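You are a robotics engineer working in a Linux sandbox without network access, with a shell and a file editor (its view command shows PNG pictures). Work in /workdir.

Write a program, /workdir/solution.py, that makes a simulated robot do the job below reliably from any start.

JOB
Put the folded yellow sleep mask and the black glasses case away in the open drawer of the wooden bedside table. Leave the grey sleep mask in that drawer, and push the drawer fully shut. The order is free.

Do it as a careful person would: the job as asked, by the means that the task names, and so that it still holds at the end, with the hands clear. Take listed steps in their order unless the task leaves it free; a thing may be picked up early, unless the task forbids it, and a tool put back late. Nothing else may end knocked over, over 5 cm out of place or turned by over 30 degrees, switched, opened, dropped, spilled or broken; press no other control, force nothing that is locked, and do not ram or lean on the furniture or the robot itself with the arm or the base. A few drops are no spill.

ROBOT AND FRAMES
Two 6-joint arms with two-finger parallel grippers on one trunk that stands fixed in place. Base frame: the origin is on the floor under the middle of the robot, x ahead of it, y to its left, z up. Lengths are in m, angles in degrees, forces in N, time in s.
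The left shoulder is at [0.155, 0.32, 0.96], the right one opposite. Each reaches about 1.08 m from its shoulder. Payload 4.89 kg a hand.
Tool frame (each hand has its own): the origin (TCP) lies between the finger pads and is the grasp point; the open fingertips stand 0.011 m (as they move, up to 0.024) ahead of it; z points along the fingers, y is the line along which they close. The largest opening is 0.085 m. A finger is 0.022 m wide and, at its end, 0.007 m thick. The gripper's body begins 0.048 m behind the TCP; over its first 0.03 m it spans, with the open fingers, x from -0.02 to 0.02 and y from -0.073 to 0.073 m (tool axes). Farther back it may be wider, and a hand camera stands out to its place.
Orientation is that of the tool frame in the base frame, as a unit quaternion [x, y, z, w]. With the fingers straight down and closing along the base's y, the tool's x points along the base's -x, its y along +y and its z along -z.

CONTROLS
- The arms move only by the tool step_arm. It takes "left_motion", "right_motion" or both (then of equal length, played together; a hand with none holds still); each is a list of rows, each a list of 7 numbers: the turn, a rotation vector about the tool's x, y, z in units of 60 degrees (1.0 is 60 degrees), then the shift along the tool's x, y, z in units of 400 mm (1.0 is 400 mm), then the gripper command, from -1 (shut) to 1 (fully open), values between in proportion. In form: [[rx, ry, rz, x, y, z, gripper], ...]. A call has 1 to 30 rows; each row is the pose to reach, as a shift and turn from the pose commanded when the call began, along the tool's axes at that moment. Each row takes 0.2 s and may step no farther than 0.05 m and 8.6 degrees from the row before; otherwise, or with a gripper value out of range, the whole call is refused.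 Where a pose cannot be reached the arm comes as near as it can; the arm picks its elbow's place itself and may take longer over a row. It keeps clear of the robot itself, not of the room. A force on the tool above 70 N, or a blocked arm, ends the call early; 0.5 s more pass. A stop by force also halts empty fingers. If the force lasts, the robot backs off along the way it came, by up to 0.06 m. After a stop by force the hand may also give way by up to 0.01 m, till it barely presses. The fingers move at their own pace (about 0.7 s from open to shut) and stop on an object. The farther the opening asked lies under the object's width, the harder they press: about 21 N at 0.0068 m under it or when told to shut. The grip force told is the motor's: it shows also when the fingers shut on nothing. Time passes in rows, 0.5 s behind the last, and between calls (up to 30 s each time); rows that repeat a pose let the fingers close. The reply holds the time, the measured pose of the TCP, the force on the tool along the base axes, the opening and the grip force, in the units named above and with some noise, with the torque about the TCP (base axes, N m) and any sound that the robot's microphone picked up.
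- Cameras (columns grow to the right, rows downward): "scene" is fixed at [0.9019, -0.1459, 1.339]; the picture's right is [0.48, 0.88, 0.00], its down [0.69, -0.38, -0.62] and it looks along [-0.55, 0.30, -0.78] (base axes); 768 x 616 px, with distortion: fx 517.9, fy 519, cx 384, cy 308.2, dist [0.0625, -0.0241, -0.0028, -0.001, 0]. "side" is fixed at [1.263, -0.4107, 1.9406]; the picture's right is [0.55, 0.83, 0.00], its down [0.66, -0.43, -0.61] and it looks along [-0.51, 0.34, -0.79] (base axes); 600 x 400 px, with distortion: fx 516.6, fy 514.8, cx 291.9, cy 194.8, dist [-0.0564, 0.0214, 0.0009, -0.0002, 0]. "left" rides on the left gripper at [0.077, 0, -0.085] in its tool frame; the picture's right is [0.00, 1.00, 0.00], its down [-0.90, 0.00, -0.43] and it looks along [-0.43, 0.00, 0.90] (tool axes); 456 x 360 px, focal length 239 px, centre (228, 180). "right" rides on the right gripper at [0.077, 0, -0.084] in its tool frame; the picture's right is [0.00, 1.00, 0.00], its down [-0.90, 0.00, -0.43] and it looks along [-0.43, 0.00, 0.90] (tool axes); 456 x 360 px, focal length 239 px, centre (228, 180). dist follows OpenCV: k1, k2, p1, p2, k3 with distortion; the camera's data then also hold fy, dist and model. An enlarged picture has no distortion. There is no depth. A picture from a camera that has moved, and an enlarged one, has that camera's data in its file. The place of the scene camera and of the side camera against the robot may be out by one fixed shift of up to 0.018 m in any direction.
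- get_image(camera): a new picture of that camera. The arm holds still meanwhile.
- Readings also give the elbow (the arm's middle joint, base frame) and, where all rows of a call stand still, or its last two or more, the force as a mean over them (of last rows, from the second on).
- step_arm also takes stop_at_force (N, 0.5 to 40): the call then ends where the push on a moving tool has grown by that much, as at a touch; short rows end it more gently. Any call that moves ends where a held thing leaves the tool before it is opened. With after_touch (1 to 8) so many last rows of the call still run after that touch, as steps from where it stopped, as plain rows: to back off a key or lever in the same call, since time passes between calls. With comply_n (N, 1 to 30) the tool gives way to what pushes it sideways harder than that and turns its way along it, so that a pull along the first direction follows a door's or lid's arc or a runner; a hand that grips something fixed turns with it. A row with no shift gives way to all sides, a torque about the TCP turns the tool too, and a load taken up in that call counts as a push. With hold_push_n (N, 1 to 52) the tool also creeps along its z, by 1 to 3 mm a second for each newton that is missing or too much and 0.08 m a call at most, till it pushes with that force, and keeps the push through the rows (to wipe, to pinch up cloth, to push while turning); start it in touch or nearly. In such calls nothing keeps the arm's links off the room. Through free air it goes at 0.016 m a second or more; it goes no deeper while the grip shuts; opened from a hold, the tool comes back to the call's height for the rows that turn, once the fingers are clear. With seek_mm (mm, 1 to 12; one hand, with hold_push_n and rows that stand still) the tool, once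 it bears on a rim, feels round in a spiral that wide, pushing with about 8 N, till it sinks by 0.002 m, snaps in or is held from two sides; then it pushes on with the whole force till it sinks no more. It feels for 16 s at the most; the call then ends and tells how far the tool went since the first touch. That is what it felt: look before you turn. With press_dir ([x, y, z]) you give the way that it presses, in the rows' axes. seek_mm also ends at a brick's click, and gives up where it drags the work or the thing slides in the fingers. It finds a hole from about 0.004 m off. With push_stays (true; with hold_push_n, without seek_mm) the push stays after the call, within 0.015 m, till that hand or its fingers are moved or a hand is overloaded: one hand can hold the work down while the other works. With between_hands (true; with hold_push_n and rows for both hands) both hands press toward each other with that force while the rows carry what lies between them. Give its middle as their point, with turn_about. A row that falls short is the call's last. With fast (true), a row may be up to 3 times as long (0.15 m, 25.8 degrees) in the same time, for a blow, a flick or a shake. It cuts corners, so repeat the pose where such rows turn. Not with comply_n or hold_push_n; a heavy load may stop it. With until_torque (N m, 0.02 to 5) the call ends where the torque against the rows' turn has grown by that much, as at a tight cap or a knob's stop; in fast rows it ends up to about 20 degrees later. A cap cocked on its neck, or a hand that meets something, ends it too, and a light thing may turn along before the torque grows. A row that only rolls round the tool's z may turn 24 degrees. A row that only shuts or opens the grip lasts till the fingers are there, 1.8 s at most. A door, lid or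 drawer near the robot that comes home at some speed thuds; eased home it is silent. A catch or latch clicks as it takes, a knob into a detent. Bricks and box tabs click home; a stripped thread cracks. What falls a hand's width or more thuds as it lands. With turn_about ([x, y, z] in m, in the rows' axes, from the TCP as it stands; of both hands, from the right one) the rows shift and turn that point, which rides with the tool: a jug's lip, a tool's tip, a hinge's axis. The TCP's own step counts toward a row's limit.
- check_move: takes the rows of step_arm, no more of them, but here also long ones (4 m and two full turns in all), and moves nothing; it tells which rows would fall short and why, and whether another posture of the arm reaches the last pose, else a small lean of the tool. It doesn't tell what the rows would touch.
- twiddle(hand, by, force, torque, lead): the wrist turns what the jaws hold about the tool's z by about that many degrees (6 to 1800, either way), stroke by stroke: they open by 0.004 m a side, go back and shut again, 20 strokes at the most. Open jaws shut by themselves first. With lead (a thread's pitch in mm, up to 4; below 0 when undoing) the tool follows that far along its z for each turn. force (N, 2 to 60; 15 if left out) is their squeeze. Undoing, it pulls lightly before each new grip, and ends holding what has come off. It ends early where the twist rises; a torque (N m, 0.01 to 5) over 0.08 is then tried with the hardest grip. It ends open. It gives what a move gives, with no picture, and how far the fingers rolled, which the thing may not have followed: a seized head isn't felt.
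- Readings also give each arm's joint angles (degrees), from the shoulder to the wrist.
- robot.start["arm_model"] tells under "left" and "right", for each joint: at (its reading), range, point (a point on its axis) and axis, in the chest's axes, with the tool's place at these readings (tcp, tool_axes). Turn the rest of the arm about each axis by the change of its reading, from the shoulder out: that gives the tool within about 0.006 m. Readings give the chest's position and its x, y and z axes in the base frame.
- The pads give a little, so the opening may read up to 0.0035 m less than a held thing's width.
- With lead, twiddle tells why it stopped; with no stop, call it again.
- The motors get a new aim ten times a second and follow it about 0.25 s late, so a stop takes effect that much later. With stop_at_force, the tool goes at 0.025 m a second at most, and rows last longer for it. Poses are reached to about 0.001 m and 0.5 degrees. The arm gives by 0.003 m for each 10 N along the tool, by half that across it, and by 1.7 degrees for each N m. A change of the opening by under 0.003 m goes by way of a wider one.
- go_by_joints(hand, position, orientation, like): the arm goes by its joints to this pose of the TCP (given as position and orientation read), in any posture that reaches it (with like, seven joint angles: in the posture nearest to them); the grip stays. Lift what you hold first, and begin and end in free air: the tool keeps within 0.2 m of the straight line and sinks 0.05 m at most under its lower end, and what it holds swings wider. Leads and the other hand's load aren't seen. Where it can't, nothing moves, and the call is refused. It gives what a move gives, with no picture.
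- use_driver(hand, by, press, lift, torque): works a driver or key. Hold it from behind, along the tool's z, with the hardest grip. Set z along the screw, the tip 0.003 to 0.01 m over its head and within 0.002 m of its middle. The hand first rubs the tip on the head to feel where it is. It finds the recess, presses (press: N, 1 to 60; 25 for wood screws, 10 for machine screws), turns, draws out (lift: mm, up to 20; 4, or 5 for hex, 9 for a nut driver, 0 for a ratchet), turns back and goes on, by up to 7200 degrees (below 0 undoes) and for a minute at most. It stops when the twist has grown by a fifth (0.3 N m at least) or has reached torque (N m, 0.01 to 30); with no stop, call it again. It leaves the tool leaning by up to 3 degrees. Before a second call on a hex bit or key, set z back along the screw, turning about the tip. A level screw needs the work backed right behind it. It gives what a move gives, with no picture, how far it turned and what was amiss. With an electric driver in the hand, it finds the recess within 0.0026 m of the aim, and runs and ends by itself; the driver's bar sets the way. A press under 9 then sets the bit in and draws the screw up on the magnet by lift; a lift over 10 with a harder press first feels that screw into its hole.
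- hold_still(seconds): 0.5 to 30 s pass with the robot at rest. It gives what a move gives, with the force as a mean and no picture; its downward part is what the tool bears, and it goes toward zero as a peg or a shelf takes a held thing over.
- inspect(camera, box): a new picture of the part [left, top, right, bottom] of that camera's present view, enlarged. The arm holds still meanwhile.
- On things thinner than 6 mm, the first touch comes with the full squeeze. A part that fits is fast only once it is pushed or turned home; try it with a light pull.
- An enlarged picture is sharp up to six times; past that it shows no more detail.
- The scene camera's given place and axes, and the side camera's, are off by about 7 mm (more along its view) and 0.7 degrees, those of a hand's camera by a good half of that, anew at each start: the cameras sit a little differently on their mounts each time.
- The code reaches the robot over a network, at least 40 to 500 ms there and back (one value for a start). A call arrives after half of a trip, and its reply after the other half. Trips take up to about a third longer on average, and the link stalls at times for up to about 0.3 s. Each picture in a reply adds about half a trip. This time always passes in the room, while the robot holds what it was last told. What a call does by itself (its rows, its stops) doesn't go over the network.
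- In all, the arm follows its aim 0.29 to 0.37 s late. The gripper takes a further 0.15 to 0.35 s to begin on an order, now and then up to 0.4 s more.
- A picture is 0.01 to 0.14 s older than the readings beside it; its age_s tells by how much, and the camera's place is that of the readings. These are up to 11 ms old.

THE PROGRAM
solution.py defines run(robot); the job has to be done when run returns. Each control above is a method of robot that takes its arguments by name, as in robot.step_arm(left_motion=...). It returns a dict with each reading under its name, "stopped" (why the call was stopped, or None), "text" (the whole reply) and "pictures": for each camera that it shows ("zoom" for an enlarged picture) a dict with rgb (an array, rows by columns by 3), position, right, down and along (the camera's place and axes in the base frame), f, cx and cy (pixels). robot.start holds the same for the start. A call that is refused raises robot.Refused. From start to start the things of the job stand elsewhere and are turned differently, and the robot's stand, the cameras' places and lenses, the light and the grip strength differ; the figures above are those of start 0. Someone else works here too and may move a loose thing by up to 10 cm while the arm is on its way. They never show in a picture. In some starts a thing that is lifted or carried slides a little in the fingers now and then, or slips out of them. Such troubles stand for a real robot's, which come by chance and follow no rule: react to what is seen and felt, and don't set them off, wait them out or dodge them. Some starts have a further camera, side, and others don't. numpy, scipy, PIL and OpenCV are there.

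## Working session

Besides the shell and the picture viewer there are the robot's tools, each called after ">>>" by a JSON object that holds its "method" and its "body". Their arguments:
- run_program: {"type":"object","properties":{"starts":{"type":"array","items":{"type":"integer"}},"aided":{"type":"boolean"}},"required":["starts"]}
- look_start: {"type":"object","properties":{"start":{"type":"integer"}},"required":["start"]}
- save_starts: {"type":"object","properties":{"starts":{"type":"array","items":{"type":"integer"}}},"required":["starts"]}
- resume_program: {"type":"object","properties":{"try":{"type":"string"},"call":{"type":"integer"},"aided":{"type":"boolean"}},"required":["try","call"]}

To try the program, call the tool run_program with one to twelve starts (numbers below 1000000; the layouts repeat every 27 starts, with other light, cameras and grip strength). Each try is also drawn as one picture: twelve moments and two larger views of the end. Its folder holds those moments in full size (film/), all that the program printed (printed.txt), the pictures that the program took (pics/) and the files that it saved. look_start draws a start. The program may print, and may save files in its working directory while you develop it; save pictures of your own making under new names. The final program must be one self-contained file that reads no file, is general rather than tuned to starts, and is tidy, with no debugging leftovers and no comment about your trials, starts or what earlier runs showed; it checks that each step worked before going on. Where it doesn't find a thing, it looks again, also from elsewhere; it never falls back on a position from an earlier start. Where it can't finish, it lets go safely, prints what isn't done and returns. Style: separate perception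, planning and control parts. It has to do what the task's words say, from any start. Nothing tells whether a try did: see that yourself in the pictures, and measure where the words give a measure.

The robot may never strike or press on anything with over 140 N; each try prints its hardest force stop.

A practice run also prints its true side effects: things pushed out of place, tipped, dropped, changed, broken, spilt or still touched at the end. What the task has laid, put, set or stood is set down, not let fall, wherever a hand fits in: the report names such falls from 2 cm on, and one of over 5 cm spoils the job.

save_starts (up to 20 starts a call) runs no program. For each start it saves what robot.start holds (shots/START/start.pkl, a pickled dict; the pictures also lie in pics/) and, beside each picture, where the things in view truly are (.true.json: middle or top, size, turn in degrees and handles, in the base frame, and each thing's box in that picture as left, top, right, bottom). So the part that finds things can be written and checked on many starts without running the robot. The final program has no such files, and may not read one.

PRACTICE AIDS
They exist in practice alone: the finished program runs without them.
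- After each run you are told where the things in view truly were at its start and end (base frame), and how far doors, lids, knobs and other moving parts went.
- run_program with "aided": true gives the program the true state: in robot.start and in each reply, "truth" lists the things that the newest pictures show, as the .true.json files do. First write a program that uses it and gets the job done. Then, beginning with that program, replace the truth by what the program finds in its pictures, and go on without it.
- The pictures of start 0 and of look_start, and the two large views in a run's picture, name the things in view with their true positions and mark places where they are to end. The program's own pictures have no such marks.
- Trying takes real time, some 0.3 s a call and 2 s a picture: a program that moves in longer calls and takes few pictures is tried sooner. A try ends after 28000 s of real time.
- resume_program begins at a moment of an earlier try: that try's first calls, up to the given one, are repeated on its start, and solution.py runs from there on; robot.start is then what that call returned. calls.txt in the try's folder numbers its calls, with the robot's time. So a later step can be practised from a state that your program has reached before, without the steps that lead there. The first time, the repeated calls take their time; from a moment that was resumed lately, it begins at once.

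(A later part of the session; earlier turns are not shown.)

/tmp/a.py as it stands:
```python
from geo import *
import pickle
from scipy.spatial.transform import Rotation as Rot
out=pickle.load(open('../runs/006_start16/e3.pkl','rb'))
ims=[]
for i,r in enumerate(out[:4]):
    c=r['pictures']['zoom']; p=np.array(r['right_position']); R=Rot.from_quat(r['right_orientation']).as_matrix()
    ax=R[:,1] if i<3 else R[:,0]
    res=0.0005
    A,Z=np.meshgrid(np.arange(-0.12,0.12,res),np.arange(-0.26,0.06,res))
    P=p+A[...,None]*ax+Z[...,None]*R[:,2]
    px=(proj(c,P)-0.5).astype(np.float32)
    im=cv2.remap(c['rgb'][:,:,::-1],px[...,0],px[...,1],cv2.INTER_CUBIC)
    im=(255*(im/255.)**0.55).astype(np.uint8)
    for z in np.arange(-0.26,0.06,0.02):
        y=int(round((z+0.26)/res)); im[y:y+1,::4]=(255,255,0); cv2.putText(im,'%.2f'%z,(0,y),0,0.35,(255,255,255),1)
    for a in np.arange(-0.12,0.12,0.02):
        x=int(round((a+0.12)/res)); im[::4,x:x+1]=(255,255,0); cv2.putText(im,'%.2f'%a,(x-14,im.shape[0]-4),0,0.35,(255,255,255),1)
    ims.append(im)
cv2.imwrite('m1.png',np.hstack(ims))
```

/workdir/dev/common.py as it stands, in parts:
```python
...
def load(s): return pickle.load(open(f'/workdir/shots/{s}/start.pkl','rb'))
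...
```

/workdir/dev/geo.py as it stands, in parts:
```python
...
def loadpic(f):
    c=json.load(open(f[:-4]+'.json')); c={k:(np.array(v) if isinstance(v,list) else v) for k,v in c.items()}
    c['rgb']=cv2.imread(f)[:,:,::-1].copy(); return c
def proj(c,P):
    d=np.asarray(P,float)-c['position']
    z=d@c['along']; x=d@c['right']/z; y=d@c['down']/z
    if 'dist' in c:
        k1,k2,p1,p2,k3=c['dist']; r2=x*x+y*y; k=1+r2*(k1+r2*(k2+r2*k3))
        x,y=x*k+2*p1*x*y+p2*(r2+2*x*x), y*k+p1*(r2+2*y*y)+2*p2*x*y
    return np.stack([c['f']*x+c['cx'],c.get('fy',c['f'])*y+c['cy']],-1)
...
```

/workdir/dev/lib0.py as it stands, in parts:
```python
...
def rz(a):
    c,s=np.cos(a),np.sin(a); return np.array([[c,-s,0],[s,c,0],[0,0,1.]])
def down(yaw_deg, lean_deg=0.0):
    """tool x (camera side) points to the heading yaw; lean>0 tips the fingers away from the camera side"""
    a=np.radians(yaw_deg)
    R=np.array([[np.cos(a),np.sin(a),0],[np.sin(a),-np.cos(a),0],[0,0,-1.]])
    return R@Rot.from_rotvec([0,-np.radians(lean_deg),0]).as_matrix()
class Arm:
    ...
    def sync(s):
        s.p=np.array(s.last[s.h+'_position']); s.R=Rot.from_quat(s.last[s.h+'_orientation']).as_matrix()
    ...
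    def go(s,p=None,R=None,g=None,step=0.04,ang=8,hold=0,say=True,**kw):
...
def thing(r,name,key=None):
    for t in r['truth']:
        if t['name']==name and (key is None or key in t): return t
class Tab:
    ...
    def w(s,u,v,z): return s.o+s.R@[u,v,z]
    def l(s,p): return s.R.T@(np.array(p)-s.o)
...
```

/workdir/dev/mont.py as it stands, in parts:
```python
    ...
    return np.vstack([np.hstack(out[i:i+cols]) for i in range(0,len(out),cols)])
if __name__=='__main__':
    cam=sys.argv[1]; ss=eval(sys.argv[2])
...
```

View /workdir/dev/m1.png

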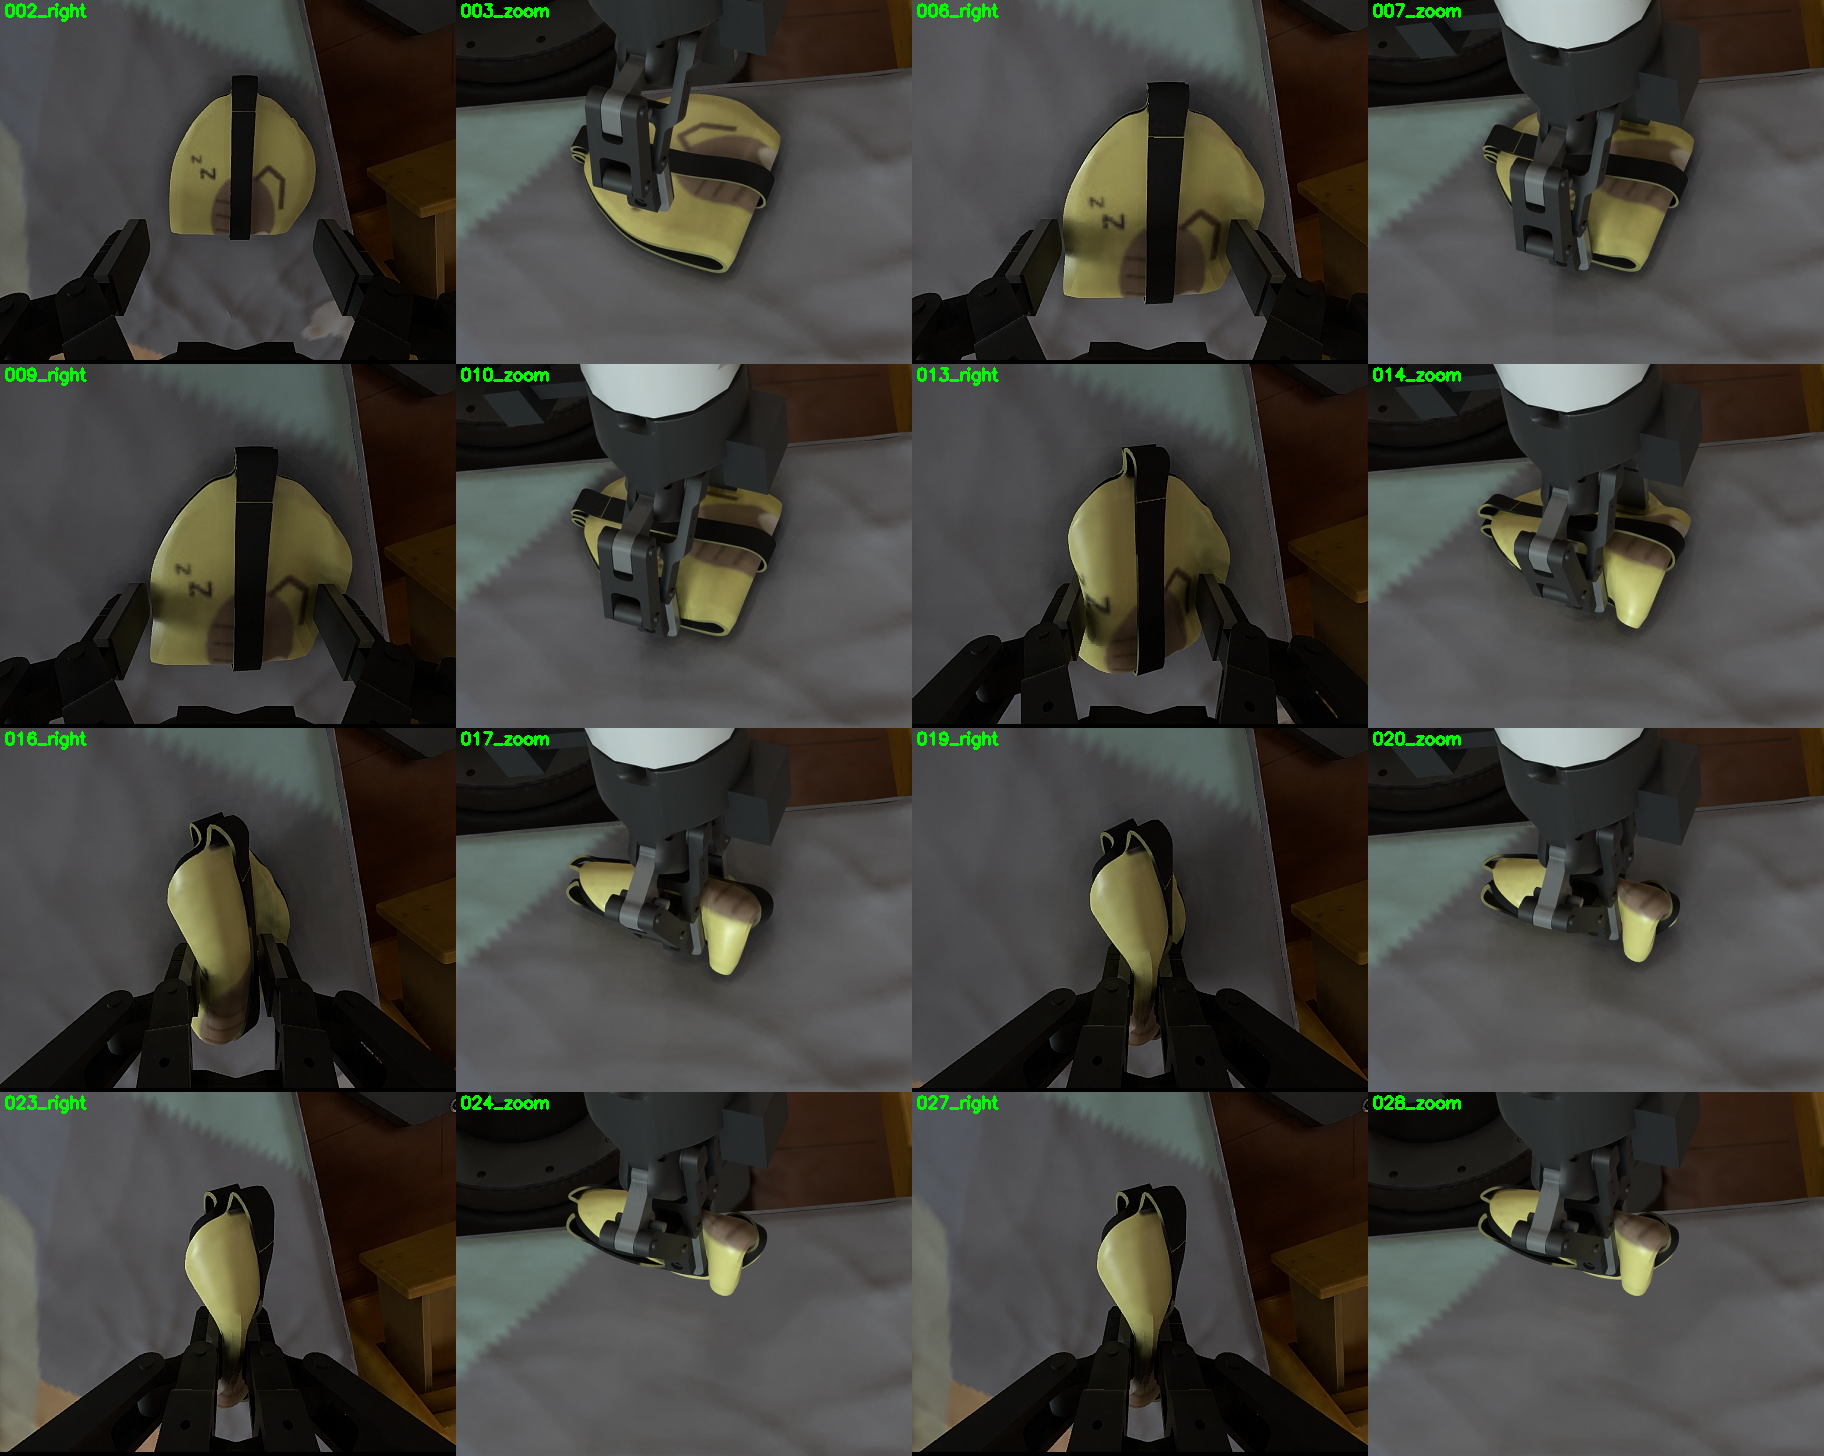

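```bash
cd /workdir/dev; sed -i "s/p=np.array(r\['right_position'\]); R=Rot.from_quat(r\['right_orientation'\]).as_matrix()/p=np.array([0.6,-0.12,0.8]); R=down(-36.75+(180 if i<3 else 270))/; s/^import pickle/import pickle; from lib0 import down/" /tmp/a.py; rm m1.png; python3 - < /tmp/a.py; python3 -c "
import pickle; print(pickle.load(open('../runs/003_start0/e1.pkl','rb'))[0][1].keys())"
```

```text
dict_keys(['stopped', 'text', 'taken', 'truth', 'pictures'])
```

View /workdir/dev/m1.png

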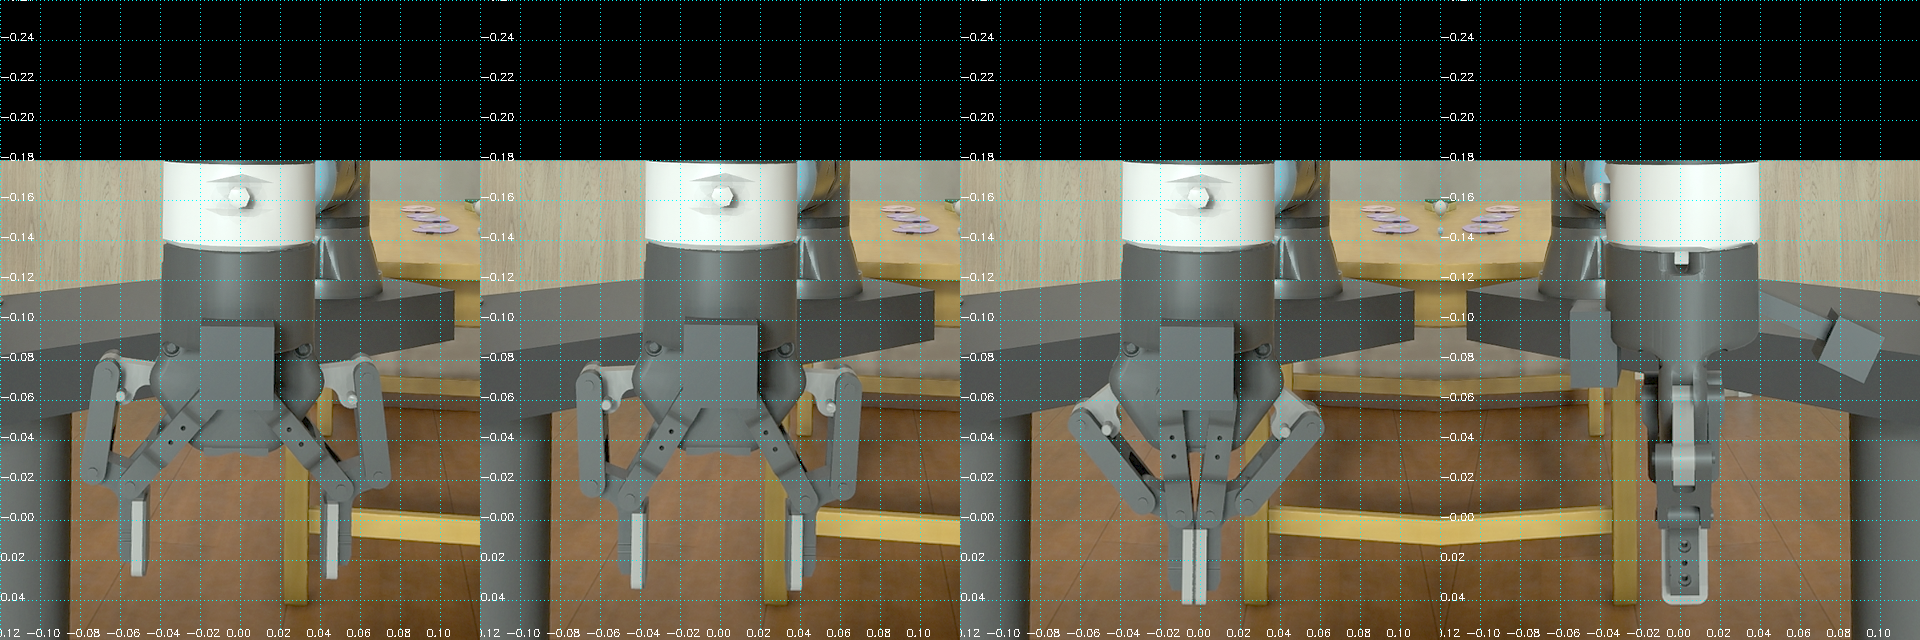

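```bash
cd /workdir/dev; cat > fitmodel.py <<'E'
from geo import *
import sys
from scipy.spatial.transform import Rotation as Rot
from scipy.optimize import least_squares
from scipy.ndimage import map_coordinates,gaussian_filter
P0=dict(tf=0.010,tb=0.390,tl=0.243,tr=-0.243,tz=0.472, pi=-0.1575,po=-0.173,pz=0.421,pl=0.2,pr=-0.2, si=0.172,so=0.182,sz=0.412, fz=0.307, ru=0.025,rz=0.425,tz2=0.454,pb=0.29)
def edges(p):
    g=type('o',(),p)
    E=[('topfront',(g.tf,-0.2,g.tz),(g.tf,0.2,g.tz)),('topleft',(0.06,g.tl,g.tz),(0.35,g.tl,g.tz)),('topright',(0.06,g.tr,g.tz),(0.35,g.tr,g.tz)),('topback',(g.tb,-0.19,g.tz),(g.tb,0.19,g.tz)),
    ('pout',(g.po,g.pr,g.pz),(g.po,g.pl,g.pz)),('pin',(g.pi,g.pr,g.pz),(g.pi,g.pl,g.pz)),('pl',(g.po,g.pl,g.pz),(g.pi,g.pl,g.pz)),('pr',(g.po,g.pr,g.pz),(g.pi,g.pr,g.pz)),
    ('slo',(g.pi,g.so,g.sz),(0.0,g.so,g.sz)),('sli',(g.pi,g.si,g.sz),(0.0,g.si,g.sz)),('sro',(g.pi,-g.so,g.sz),(0.0,-g.so,g.sz)),('sri',(g.pi,-g.si,g.sz),(0.0,-g.si,g.sz)),
    ('fl',(g.pi,g.si,g.fz),(0.05,g.si,g.fz)),('fr',(g.pi,-g.si,g.fz),(0.05,-g.si,g.fz)),('ff',(g.pi,-g.si,g.fz),(g.pi,g.si,g.fz)),
    ('rail',(g.ru,-0.2,g.rz),(g.ru,0.2,g.rz)),('toplow',(g.tf,-0.2,g.tz2),(g.tf,0.2,g.tz2)),('pbot',(g.po,g.pr,g.pb),(g.po,g.pl,g.pb))]
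    return E
def fix(c,m):
    A=np.stack([c['right'],c['down'],c['along']],1); c=dict(c)
    c['position']=c['position']+A@m[:3]; A=A@Rot.from_rotvec(m[3:]).as_matrix()
    c['right'],c['down'],c['along']=A.T; return c
def W(P): return np.asarray(P)@rz(np.pi/4).T+[0.4764,0.3291,0]
def draw(c,p,k=2,gam=0.7):
    im=cv2.resize(c['rgb'][:,:,::-1],None,fx=k,fy=k,interpolation=cv2.INTER_CUBIC); im=(255*(im/255.)**gam).astype(np.uint8)
    for n,a,b in edges(p):
        L=np.linalg.norm(np.subtract(a,b))
        for x,y in proj(c,W(np.linspace(a,b,max(3,int(L/0.012)))))*k-0.5:
            if 0<=x<im.shape[1]-2 and 0<=y<im.shape[0]-2: im[int(round(x*0+y)),int(round(x))]=(255,255,0); im[int(round(y)),int(round(x))+1]=(255,255,0)
    return im
if __name__=='__main__':
    d='../runs/003_start0/pics/'
    C=[loadpic(d+f'0{n}_left.png') for n in(16,18,21,23,26,28,32)]
    # calibrate the camera from natural features seen in several views
    sift=cv2.SIFT_create(contrastThreshold=0.008)
    F=[]
    for c in C:
        g=(255*(cv2.cvtColor(c['rgb'],cv2.COLOR_RGB2GRAY)/255.)**0.6).astype(np.uint8)
        m=np.ones(g.shape,np.uint8); m[215:,:145]=0; m[215:,300:]=0
        F.append(sift.detectAndCompute(g,m))
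    M=[]
    for i in range(len(C)):
        for j in range(i):
            for a,b in cv2.BFMatcher().knnMatch(F[i][1],F[j][1],2):
                if a.distance<0.72*b.distance: M.append((i,j,np.array(F[i][0][a.queryIdx].pt)+0.25,np.array(F[j][0][a.trainIdx].pt)+0.25))
    def ray(c,p):
        r=c['along']+c['right']*(p[0]-c['cx'])/c['f']+c['down']*(p[1]-c['cy'])/c['f']; return r/np.linalg.norm(r)
    def res(m):
        D=[fix(c,m) for c in C]; o=[]
        for i,j,a,b in M:
            ra,rb=ray(D[i],a),ray(D[j],b); n=np.cross(ra,rb); o.append((D[i]['position']-D[j]['position'])@n/np.linalg.norm(n)/0.0007)
        return np.r_[o,m[:3]/0.004,m[3:]/0.007]
    r=least_squares(res,np.zeros(6),loss='cauchy',x_scale=0.005); print(len(M),r.x.round(4),np.median(abs(r.fun)),np.median(abs(res(np.zeros(6)))))
    np.save('m003.npy',r.x)
    D=[fix(c,r.x) for c in C]
    cv2.imwrite('m1.png',np.vstack([np.hstack([draw(D[i],P0) for i in(0,1)]),np.hstack([draw(D[i],P0) for i in(5,6)])]))
E
python3 fitmodel.py
```

```text
581 [ 0.0018  0.0015  0.0038 -0.0012  0.0013  0.0023] 2.500099744847117 6.022616889224291
```

View /workdir/dev/m1.png

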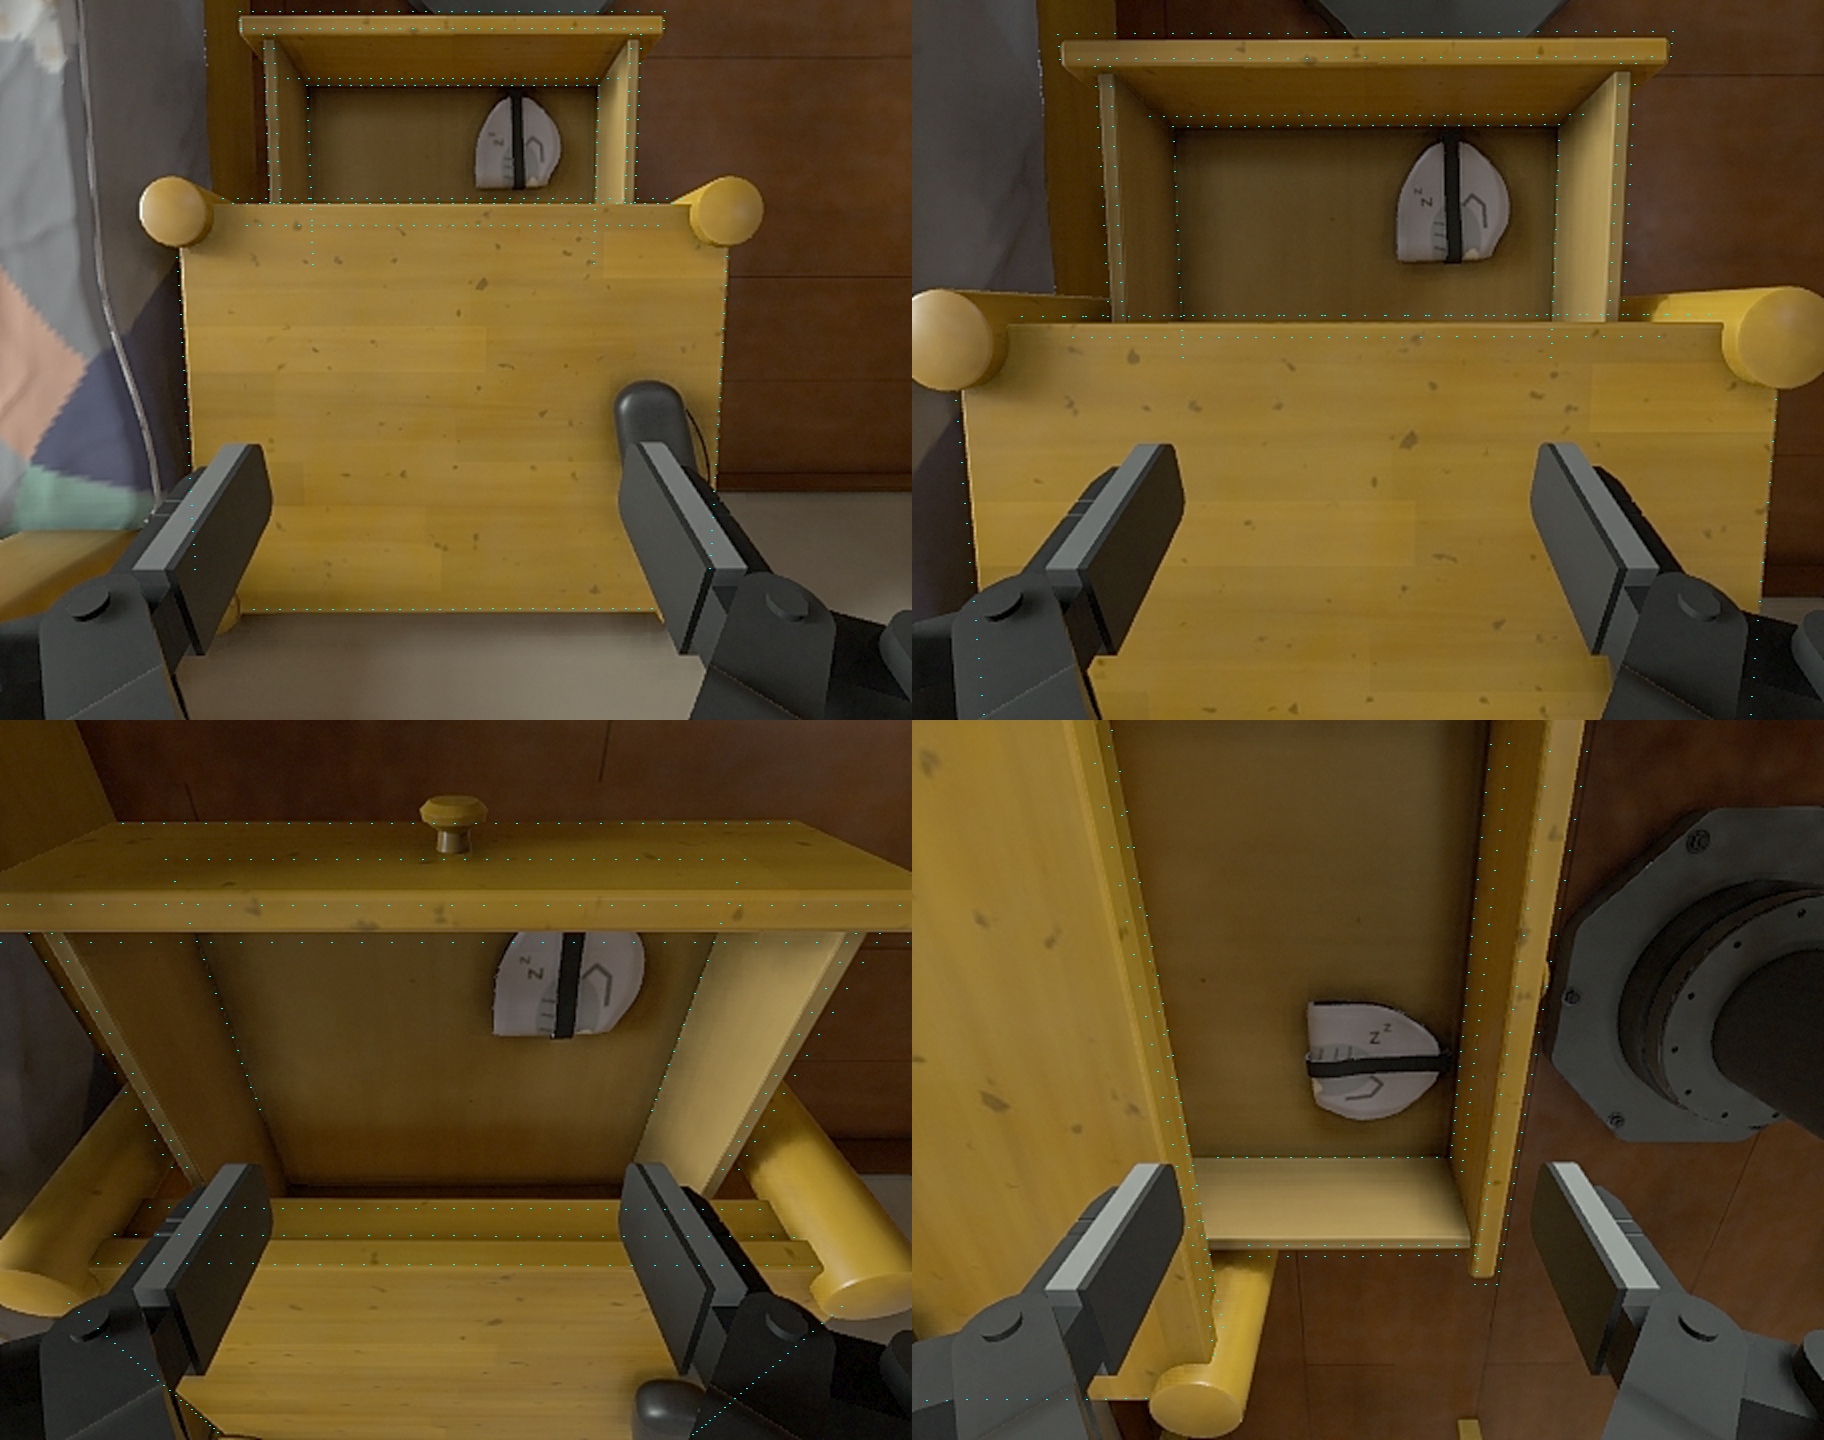

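```bash
cd /workdir; cat > dev/e4.py <<'E'
def run(robot):
    T=Tab(robot.start)
    L=Arm(robot,'left'); R=Arm(robot,'right')
    out=[]
    def view(A,*a):
        A.go(*a,hold=3,say=False); r=robot.hold_still(seconds=0.5); A.last=r; A.sync()
        c=robot.get_image(camera=A.h)['pictures'][A.h]; c['tcp']=A.p; c['R']=A.R; c['w']=r[A.h+'_grip_width']; out.append(c)
    R.go(T.w(-0.33,-0.45,0.75),down(T.yaw+180,0))
    view(L,T.w(0.15,0.0,0.80),down(T.yaw+180,-20))
    view(L,T.w(0.08,0.0,0.68),down(T.yaw+180,-25))
    view(L,T.w(0.05,0.0,0.60),down(T.yaw+180,-25))
    view(L,T.w(0.05,0.05,0.65),down(T.yaw+90,-10))
    view(L,T.w(-0.08,0.05,0.58),down(T.yaw+90,0))
    view(L,T.w(-0.08,0.0,0.58),down(T.yaw+180,0))
    view(L,T.w(-0.15,0.0,0.55),down(T.yaw+180,15))
    view(L,T.w(-0.08,0.0,0.62),down(T.yaw+180,-15))
    view(L,T.w(-0.08,-0.05,0.58),down(T.yaw+270,0))
    view(L,T.w(0.04,-0.05,0.65),down(T.yaw+270,-10))
    pickle.dump(out,open('e4.pkl','wb'))
    def probe(name,a,b,Rm=None):
        L.go(T.w(*a),Rm,g=-1,hold=2,say=False)
        r=L.go(T.w(*b),stop_at_force=3,say=False); print(name,np.round(T.l(L.p),4),r['left_contact_force'],bool(r['stopped']))
        L.go(T.w(*a),say=False)
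    D=down(T.yaw+180)
    L.go(T.w(0.06,-0.1,0.58),D,g=-1,hold=4)
    probe('top',(0.06,-0.1,0.52),(0.06,-0.1,0.48),D)
    probe('post',(0.02,-0.238,0.55),(0.02,-0.238,0.49),D)
    L.go(T.w(-0.1,-0.178,0.55))
    probe('side',(-0.1,-0.178,0.46),(-0.1,-0.178,0.41),D)
    probe('panel',(-0.165,-0.08,0.47),(-0.165,-0.08,0.42),D)
    probe('topedge',(-0.03,-0.08,0.484),(0.01,-0.08,0.484),D)
    L.go(T.w(-0.074,-0.06,0.5),down(T.yaw+90))
    probe('floor',(-0.074,-0.06,0.36),(-0.074,-0.06,0.32))
    L.go(T.w(-0.074,-0.06,0.42))
    probe('wall',(-0.074,-0.13,0.42),(-0.074,-0.19,0.42))
    L.go(T.w(-0.074,-0.06,0.6),D)
    L.go(T.w(0.15,0.25,0.75),D,g=1)
    R.go(T.w(-0.23,-0.06,0.56),down(T.yaw+180,0),g=-1,hold=3)
    R.go(T.w(-0.23,-0.06,0.41),hold=2)
    R.go(T.w(-0.17,-0.06,0.41),stop_at_force=2); print(T.l(R.p))
    for u,lean in[(-0.16,0),(-0.13,10),(-0.09,20),(-0.05,30),(-0.02,30)]:
        r=R.go(T.w(u,-0.06,0.41),down(T.yaw+180,lean),step=0.005,ang=2,stop_at_force=15); print(T.l(R.p),thing(robot.get_image(camera='right'),'bedside drawer','now'))
    r=R.go(T.w(0.03,-0.06,0.41),step=0.005,stop_at_force=10); print(T.l(R.p),r['text'],thing(robot.get_image(camera='right'),'bedside drawer','now'))
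    R.go(T.w(-0.08,-0.06,0.43),hold=3); robot.get_image(camera='right')
E
cat dev/lib0.py dev/e4.py > solution.py
```

```text
(no output)
```

>>> {"method": "run_program", "body": {"starts": [0], "aided": true}}

```text
start 0: the program ran to its end; ended at 117 s after 75 calls; force stops 1, the hardest at 70 N; side effects: none; picture: runs/007_start0/film.png
truly, at the start (base frame, m): yellow sleep mask middle [0.506, -0.169, 0.498]; bedside drawer top [0.476, 0.329, 0.307], turned -45.0 degrees; glasses case middle [0.521, 0.631, 0.493], turned -123.0 degrees; bedside drawer middle [0.458, 0.311, 0.338], slid to 0.198 (shut 0.0, open 0.27)
truly, at the end (base frame, m): yellow sleep mask middle [0.506, -0.169, 0.498]; glasses case middle [0.521, 0.631, 0.493], turned -123.0 degrees; bedside drawer middle [0.598, 0.451, 0.338], slid to -0.0 (shut 0.0, open 0.27); grey sleep mask middle [0.499, 0.458, 0.315]
truly, parts that move: bedside drawer slides from 0 (shut) to 270 (open) mm: 198 at the start, -0 to 198 on the way, -0 at the end
lides', 'axis': [-0.71, -0.71, 0.0], 'now': 0.0944, 'shut_open': [0.0, 0.27]}
right t 110.3 p [0.4834, 0.2511, 0.41] err [ 0.3 -0.1  0. ] F [-3.0, -3.0, 0.3] w 0.0 11.2 q [48.6, 93.8, 0.0, 63.3, 187.0, 91.7, 2.9] stop None
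[-0.04985103 -0.06031621  0.41      ] {'name': 'bedside drawer', 'centre': [0.562, 0.415, 0.338], 'handles': [[0.444, 0.298, 0.352]], 'moves': 'slides', 'axis': [-0.71, -0.71, 0.0], 'now': 0.0514, 'shut_open': [0.0, 0.27]}
right t 112.4 p [0.504, 0.2721, 0.411] err [-0.3 -0.3  1. ] F [-3.4, -2.1, -0.1] w 0.0 11.2 q [48.5, 95.7, 0.0, 56.6, 182.4, 91.9, 3.0] stop None
[-0.02043539 -0.06003337  0.411     ] {'name': 'bedside drawer', 'centre': [0.582, 0.436, 0.338], 'handles': [[0.465, 0.319, 0.352]], 'moves': 'slides', 'axis': [-0.71, -0.71, 0.0], 'now': 0.0218, 'shut_open': [0.0, 0.27]}
right t 114.5 p [0.5191, 0.2875, 0.4117] err [-20.5 -20.3   1.7] F [-1.2, -0.9, -0.5] w 0.0 16.6 q [48.4, 97.4, 0.0, 51.1, 178.8, 91.9, 3.0] stop stopped in row 7 (right hand): the force on the tool changed by as much as was asked; the commanded pose now lies on the row's line, as far along as the tool got
[ 0.00113137 -0.05982123  0.4117    ] time: 114.5
left_position: [0.4065, 0.6124, 0.7486]
left_orientation: [-0.383, 0.924, 0.001, -0.002]
left_contact_force: [0.6, 0.2, -0.1]
left_moment: [-0.01, 0.0, 0.01]
left_grip_width: 0.0852
left_grip_force: 0.0
left_joint angles: [-48.7, 19.6, 0.0, 140.8, 160.3, 90.2, -3.7]
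left_elbow: [0.1586, 0.5241, 1.3585]
right_position: [0.5191, 0.2875, 0.4117]
right_orientation: [-0.368, 0.892, 0.099, 0.242]
right_contact_force: [-1.2, -0.9, -0.5]
right_moment: [-0.02, 0.03, 0.02]
right_grip_width: 0.0
right_grip_force: 16.6
right_joint angles: [48.4, 97.4, 0.0, 51.1, 178.8, 91.9, 3.0]
right_elbow: [0.3389, -0.0998, 0.9041]
right joints allow a turn about the tool's z of: [170.0, -170.0]
chest position: [-0.0, 0.0001, 0.96]
chest axes: [[1.0, 0.0, 0.0], [0.0, 1.0, -0.0001], [0.0, 0.0001, 1.0]]
heard: thud
stops so far: 1, the hardest at 70 N
stopped in row 7 (right hand): the force on the tool changed by as much as was asked; the commanded pose now lies on the row's line, as far along as the tool got {'name': 'bedside drawer', 'centre': [0.598, 0.451, 0.338], 'handles': [[0.481, 0.334, 0.352]], 'moves': 'slides', 'axis': [-0.71, -0.71, 0.0], 'now': -0.0, 'shut_open': [0.0, 0.27]}
right t 116.6 p [0.4626, 0.2284, 0.4299] err [ 0.7 -1.6 -0.1] F [0.4, 0.6, -0.2] w 0.0 17.0 q [48.7, 89.9, 0.0, 72.5, 192.8, 92.0, 3.3] stop None
```

```bash
cd /workdir; head -n 26 runs/007_start0/printed.txt | cut -c1-260 | sed 's/stopped in row.*//; s/{.name.*now/now/'
```

```text
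right t 2.4 p [0.5603, -0.224, 0.7503] err [-0.6 -1.5  0.3] F [0.1, -0.2, 0.5] w 0.0854 0.0 q [6.8, 30.4, 0.0, 118.2, 148.8, 89.8, -38.2] stop None
left t 44.1 p [0.5895, 0.3014, 0.58] err [0.4 0.7 0. ] F [0.0, -0.5, 0.8] w 0.0 17.3 q [-2.0, 54.7, 0.0, 113.9, 168.6, 89.4, 43.3] stop None
top [ 0.0596 -0.0996  0.4969] [-2.1, 1.0, 3.8] True
post [ 0.0209 -0.2378  0.509 ] [0.1, 0.4, 1.9] True
left t 55.7 p [0.5325, 0.131, 0.5519] err [ 1.3 -1.4  1.9] F [0.2, -0.1, 0.4] w 0.0 0.2 q [17.5, 59.0, 0.0, 110.2, 169.2, 90.1, 62.3] stop None
side [-0.1001 -0.1776  0.4288] [2.2, -0.5, 0.0] True
panel [-0.1655 -0.0797  0.4371] [0.1, 0.1, 1.3] True
topedge [ 0.003  -0.0788  0.4836] [-0.5, -1.6, 0.5] True
left t 74.1 p [0.4682, 0.2346, 0.5005] err [2.1 0.4 0.5] F [-1.1, -1.2, -0.3] w 0.0 0.1 q [7.1, 66.3, 0.0, 122.4, 188.5, 90.2, -37.9] stop None
floor [-0.0744 -0.0607  0.3307] [-0.6, 0.2, 0.2] True
left t 80.9 p [0.4664, 0.2343, 0.4187] err [ 0.3  0.1 -1.3] F [-0.6, -0.6, -0.8] w 0.0 0.1 q [7.1, 78.8, 0.0, 114.5, 193.3, 90.0, -37.9] stop None
wall [-0.0736 -0.161   0.4185] [0.0, 1.8, -0.1] True
left t 89.5 p [0.4645, 0.2344, 0.6013] err [-1.6  0.2  1.3] F [-0.5, 0.4, 0.1] w 0.0 0.0 q [7.1, 49.6, 0.0, 130.3, 179.9, 89.9, 52.1] stop None
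left t 92.4 p [0.4056, 0.6117, 0.7485] err [ 0.3 -0.1 -1.5] F [0.3, -0.1, 0.6] w 0.0852 0.1 q [-48.8, 19.5, 0.0, 141.0, 160.3, 90.0, -3.8] stop None
right t 96.2 p [0.3583, 0.1235, 0.5568] err [ 2.5 -0.4 -3.2] F [-1.0, -0.3, -0.5] w 0.0 16.9 q [48.8, 60.9, 0.0, 99.1, 160.0, 90.2, 4.1] stop None
right t 98.1 p [0.354, 0.125, 0.4122] err [-1.8  1.1  2.2] F [-0.7, 0.0, -0.5] w 0.0 16.9 q [49.2, 79.6, 0.0, 87.5, 166.8, 90.3, 4.5] stop None
right t 100.9 p [0.3879, 0.1547, 0.4099] err [-10.3 -11.7  -0.1] F [-0.5, -0.5, -0.8] w 0.0 17.0 q [48.7, 81.5, 0.0, 79.3, 160.7, 90.3, 3.9] stop 
[-0.18554482 -0.0609526   0.4099    ]
right t 102.8 p [0.4031, 0.1715, 0.4097] err [-2.2 -1.9 -0.3] F [-2.1, -3.4, -0.4] w 0.0 11.0 q [48.7, 82.7, 0.0, 74.9, 157.5, 90.2, 3.4] stop None
[-0.1629174  -0.05982123  0.4097    ] now': 0.1749, 'shut_open': [0.0, 0.27]}
right t 105.1 p [0.4263, 0.1948, 0.4091] err [-0.2  0.2 -0.9] F [-2.3, -1.3, 0.5] w 0.0 10.8 q [48.5, 85.0, 0.0, 74.1, 168.9, 90.2, 3.5] stop None
[-0.13003694 -0.05975052  0.4091    ] now': 0.1379, 'shut_open': [0.0, 0.27]}
right t 107.7 p [0.4543, 0.2233, 0.4098] err [-0.5  0.4 -0.2] F [-3.2, -2.3, 0.2] w 0.0 11.4 q [48.7, 88.9, 0.0, 69.9, 178.6, 91.4, 3.6] stop None
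[-0.0900854  -0.05939697  0.4098    ] now': 0.0944, 'shut_open': [0.0, 0.27]}
right t 110.3 p [0.4834, 0.2511, 0.41] err [ 0.3 -0.1  0. ] F [-3.0, -3.0, 0.3] w 0.0 11.2 q [48.6, 93.8, 0.0, 63.3, 187.0, 91.7, 2.9] stop None
[-0.04985103 -0.06031621  0.41      ] now': 0.0514, 'shut_open': [0.0, 0.27]}
```

```bash
cd /workdir; awk '{printf "%s | ", $0} END{print ""}' runs/007_start0/calls.txt | cut -c600-2200; ls runs/007_start0 runs/007_start0/film
```

```text
29 39.0 s step_arm | 30 40.1 s hold_still | 31 40.2 s get_image | 32 44.1 s step_arm | 33 45.7 s step_arm | 34 47.5 s step_arm | 35 48.5 s step_arm | 36 50.4 s step_arm | 37 53.1 s step_arm | 38 54.2 s step_arm | 39 55.7 s step_arm | 40 57.5 s step_arm | 41 59.7 s step_arm | 42 60.6 s step_arm | 43 62.3 s step_arm | 44 64.7 s step_arm | 45 65.7 s step_arm | 46 67.6 s step_arm | 47 69.9 s step_arm | 48 70.9 s step_arm | 49 74.1 s step_arm | 50 76.0 s step_arm | 51 78.2 s step_arm | 52 79.8 s step_arm | 53 80.9 s step_arm | 54 82.4 s step_arm | 55 84.8 s step_arm | 56 86.4 s step_arm | 57 89.5 s step_arm | 58 92.4 s step_arm | 59 96.2 s step_arm | 60 98.1 s step_arm | 61 100.9 s step_arm | 62 102.8 s step_arm | 63 102.9 s get_image | 64 105.1 s step_arm | 65 105.1 s get_image | 66 107.7 s step_arm | 67 107.8 s get_image | 68 110.3 s step_arm | 69 110.4 s get_image | 70 112.4 s step_arm | 71 112.5 s get_image | 72 114.5 s step_arm | 73 114.5 s get_image | 74 116.6 s step_arm | 75 116.7 s get_image | 
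runs/007_start0:
calls.txt
e4.pkl
film
film.png
pics
printed.txt
solution.py

runs/007_start0/film:
00_0s.png
01_12s.png
02_18s.png
03_31s.png
04_44s.png
05_56s.png
06_62s.png
07_74s.png
08_86s.png
09_98s.png
10_105s.png
11_117s.png
```

View /workdir/runs/007_start0/film.png

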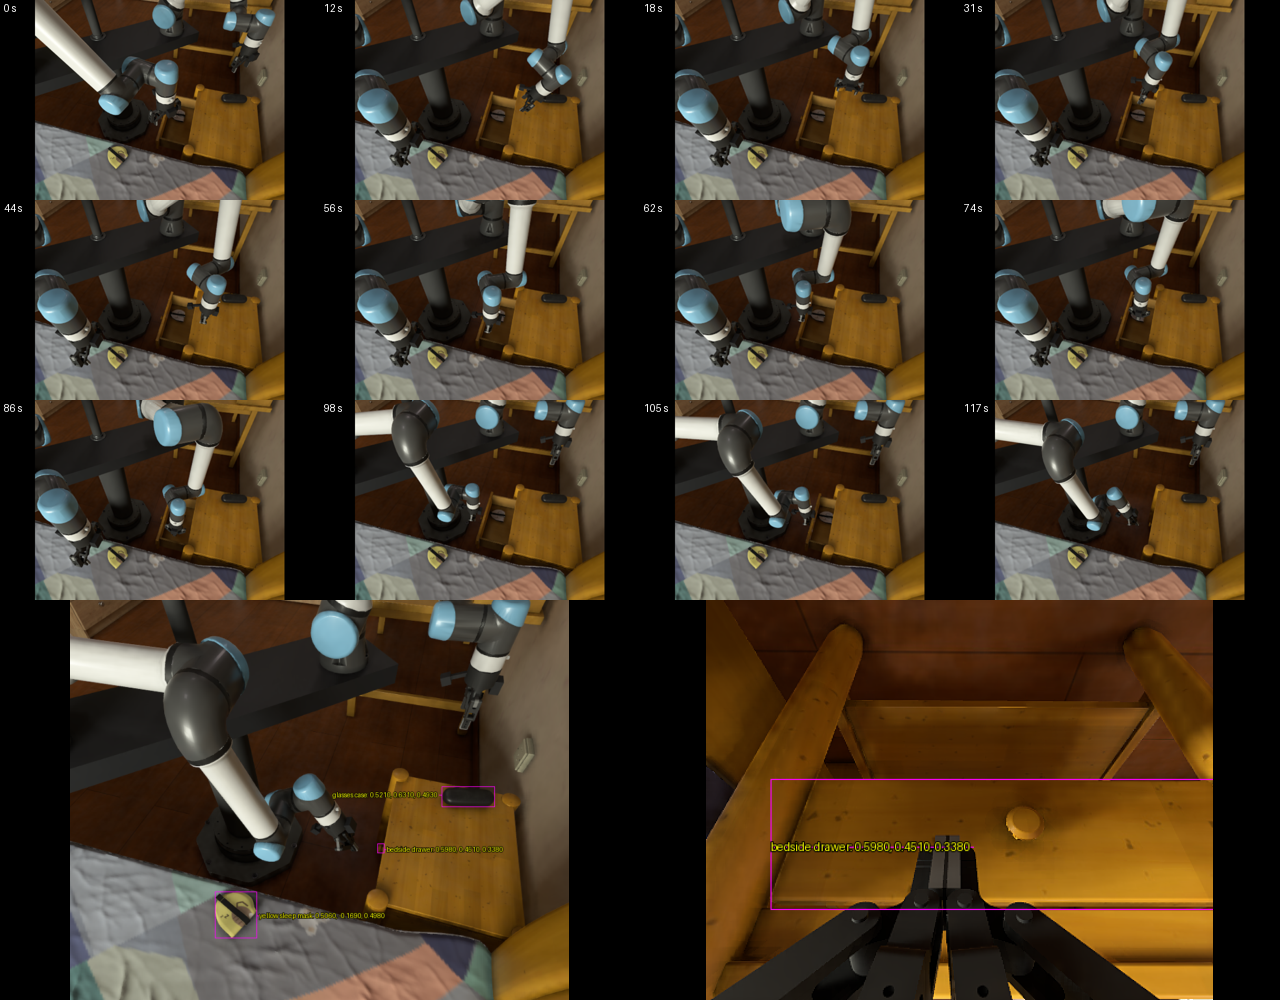

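```bash
cd /workdir/dev; cat > fit2.py <<'E'
from fitmodel import *
import pickle
C=pickle.load(open('../runs/007_start0/e4.pkl','rb'))
for c in C[:3]: print(np.round(c['R'].T@(c['position']-c['tcp']),4),np.round(c['R'].T@c['along'],4),np.round(c['R'].T@c['right'],4))
sift=cv2.SIFT_create(contrastThreshold=0.008)
F=[]
for c in C:
    g=(255*(cv2.cvtColor(c['rgb'],cv2.COLOR_RGB2GRAY)/255.)**0.6).astype(np.uint8)
    m=np.ones(g.shape,np.uint8); m[215:,:145]=0; m[215:,300:]=0
    F.append(sift.detectAndCompute(g,m))
M=[]
for i in range(len(C)):
    for j in range(i):
        for a,b in cv2.BFMatcher().knnMatch(F[i][1],F[j][1],2):
            if a.distance<0.7*b.distance: M.append((i,j,np.array(F[i][0][a.queryIdx].pt)+0.25,np.array(F[j][0][a.trainIdx].pt)+0.25))
def ray(c,p):
    r=c['along']+c['right']*(p[0]-c['cx'])/c['f']+c['down']*(p[1]-c['cy'])/c['f']; return r/np.linalg.norm(r)
def res(m):
    D=[fix(c,m) for c in C]; o=[]
    for i,j,a,b in M:
        ra,rb=ray(D[i],a),ray(D[j],b); n=np.cross(ra,rb); o.append((D[i]['position']-D[j]['position'])@n/np.linalg.norm(n)/0.0004)
    return np.r_[o,m[:3]/0.004,m[3:]/0.007]
r=least_squares(res,np.zeros(6),loss='cauchy',x_scale=0.005); print(len(M),r.x.round(4),np.median(abs(r.fun)),np.median(abs(res(np.zeros(6)))))
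D=[fix(c,r.x) for c in C]
pickle.dump(D,open('cal007.pkl','wb'))
P0.update(pz=0.413,sz=0.405,po=-0.1745,pi=-0.1585,tf=0.011,si=0.172,so=0.182,rz=0.42,ru=0.023)
cv2.imwrite('m1.png',np.vstack([np.hstack([draw(D[i],P0) for i in(1,3)]),np.hstack([draw(D[i],P0) for i in(6,9)])]))
E
python3 fit2.py
```

```text
[ 0.0762  0.001  -0.0841] [-0.4312 -0.003   0.9022] [4.0e-04 1.0e+00 3.4e-03]
[ 0.0763  0.0007 -0.0842] [-0.432  -0.0022  0.9019] [-2.0e-04  1.0e+00  2.4e-03]
[ 0.0761  0.0007 -0.0844] [-0.4301 -0.002   0.9028] [6.0e-04 1.0e+00 2.5e-03]
1063 [ 0.0021  0.0009  0.0045 -0.0021  0.0015  0.0029] 2.761895293275455 8.62304034973435
```

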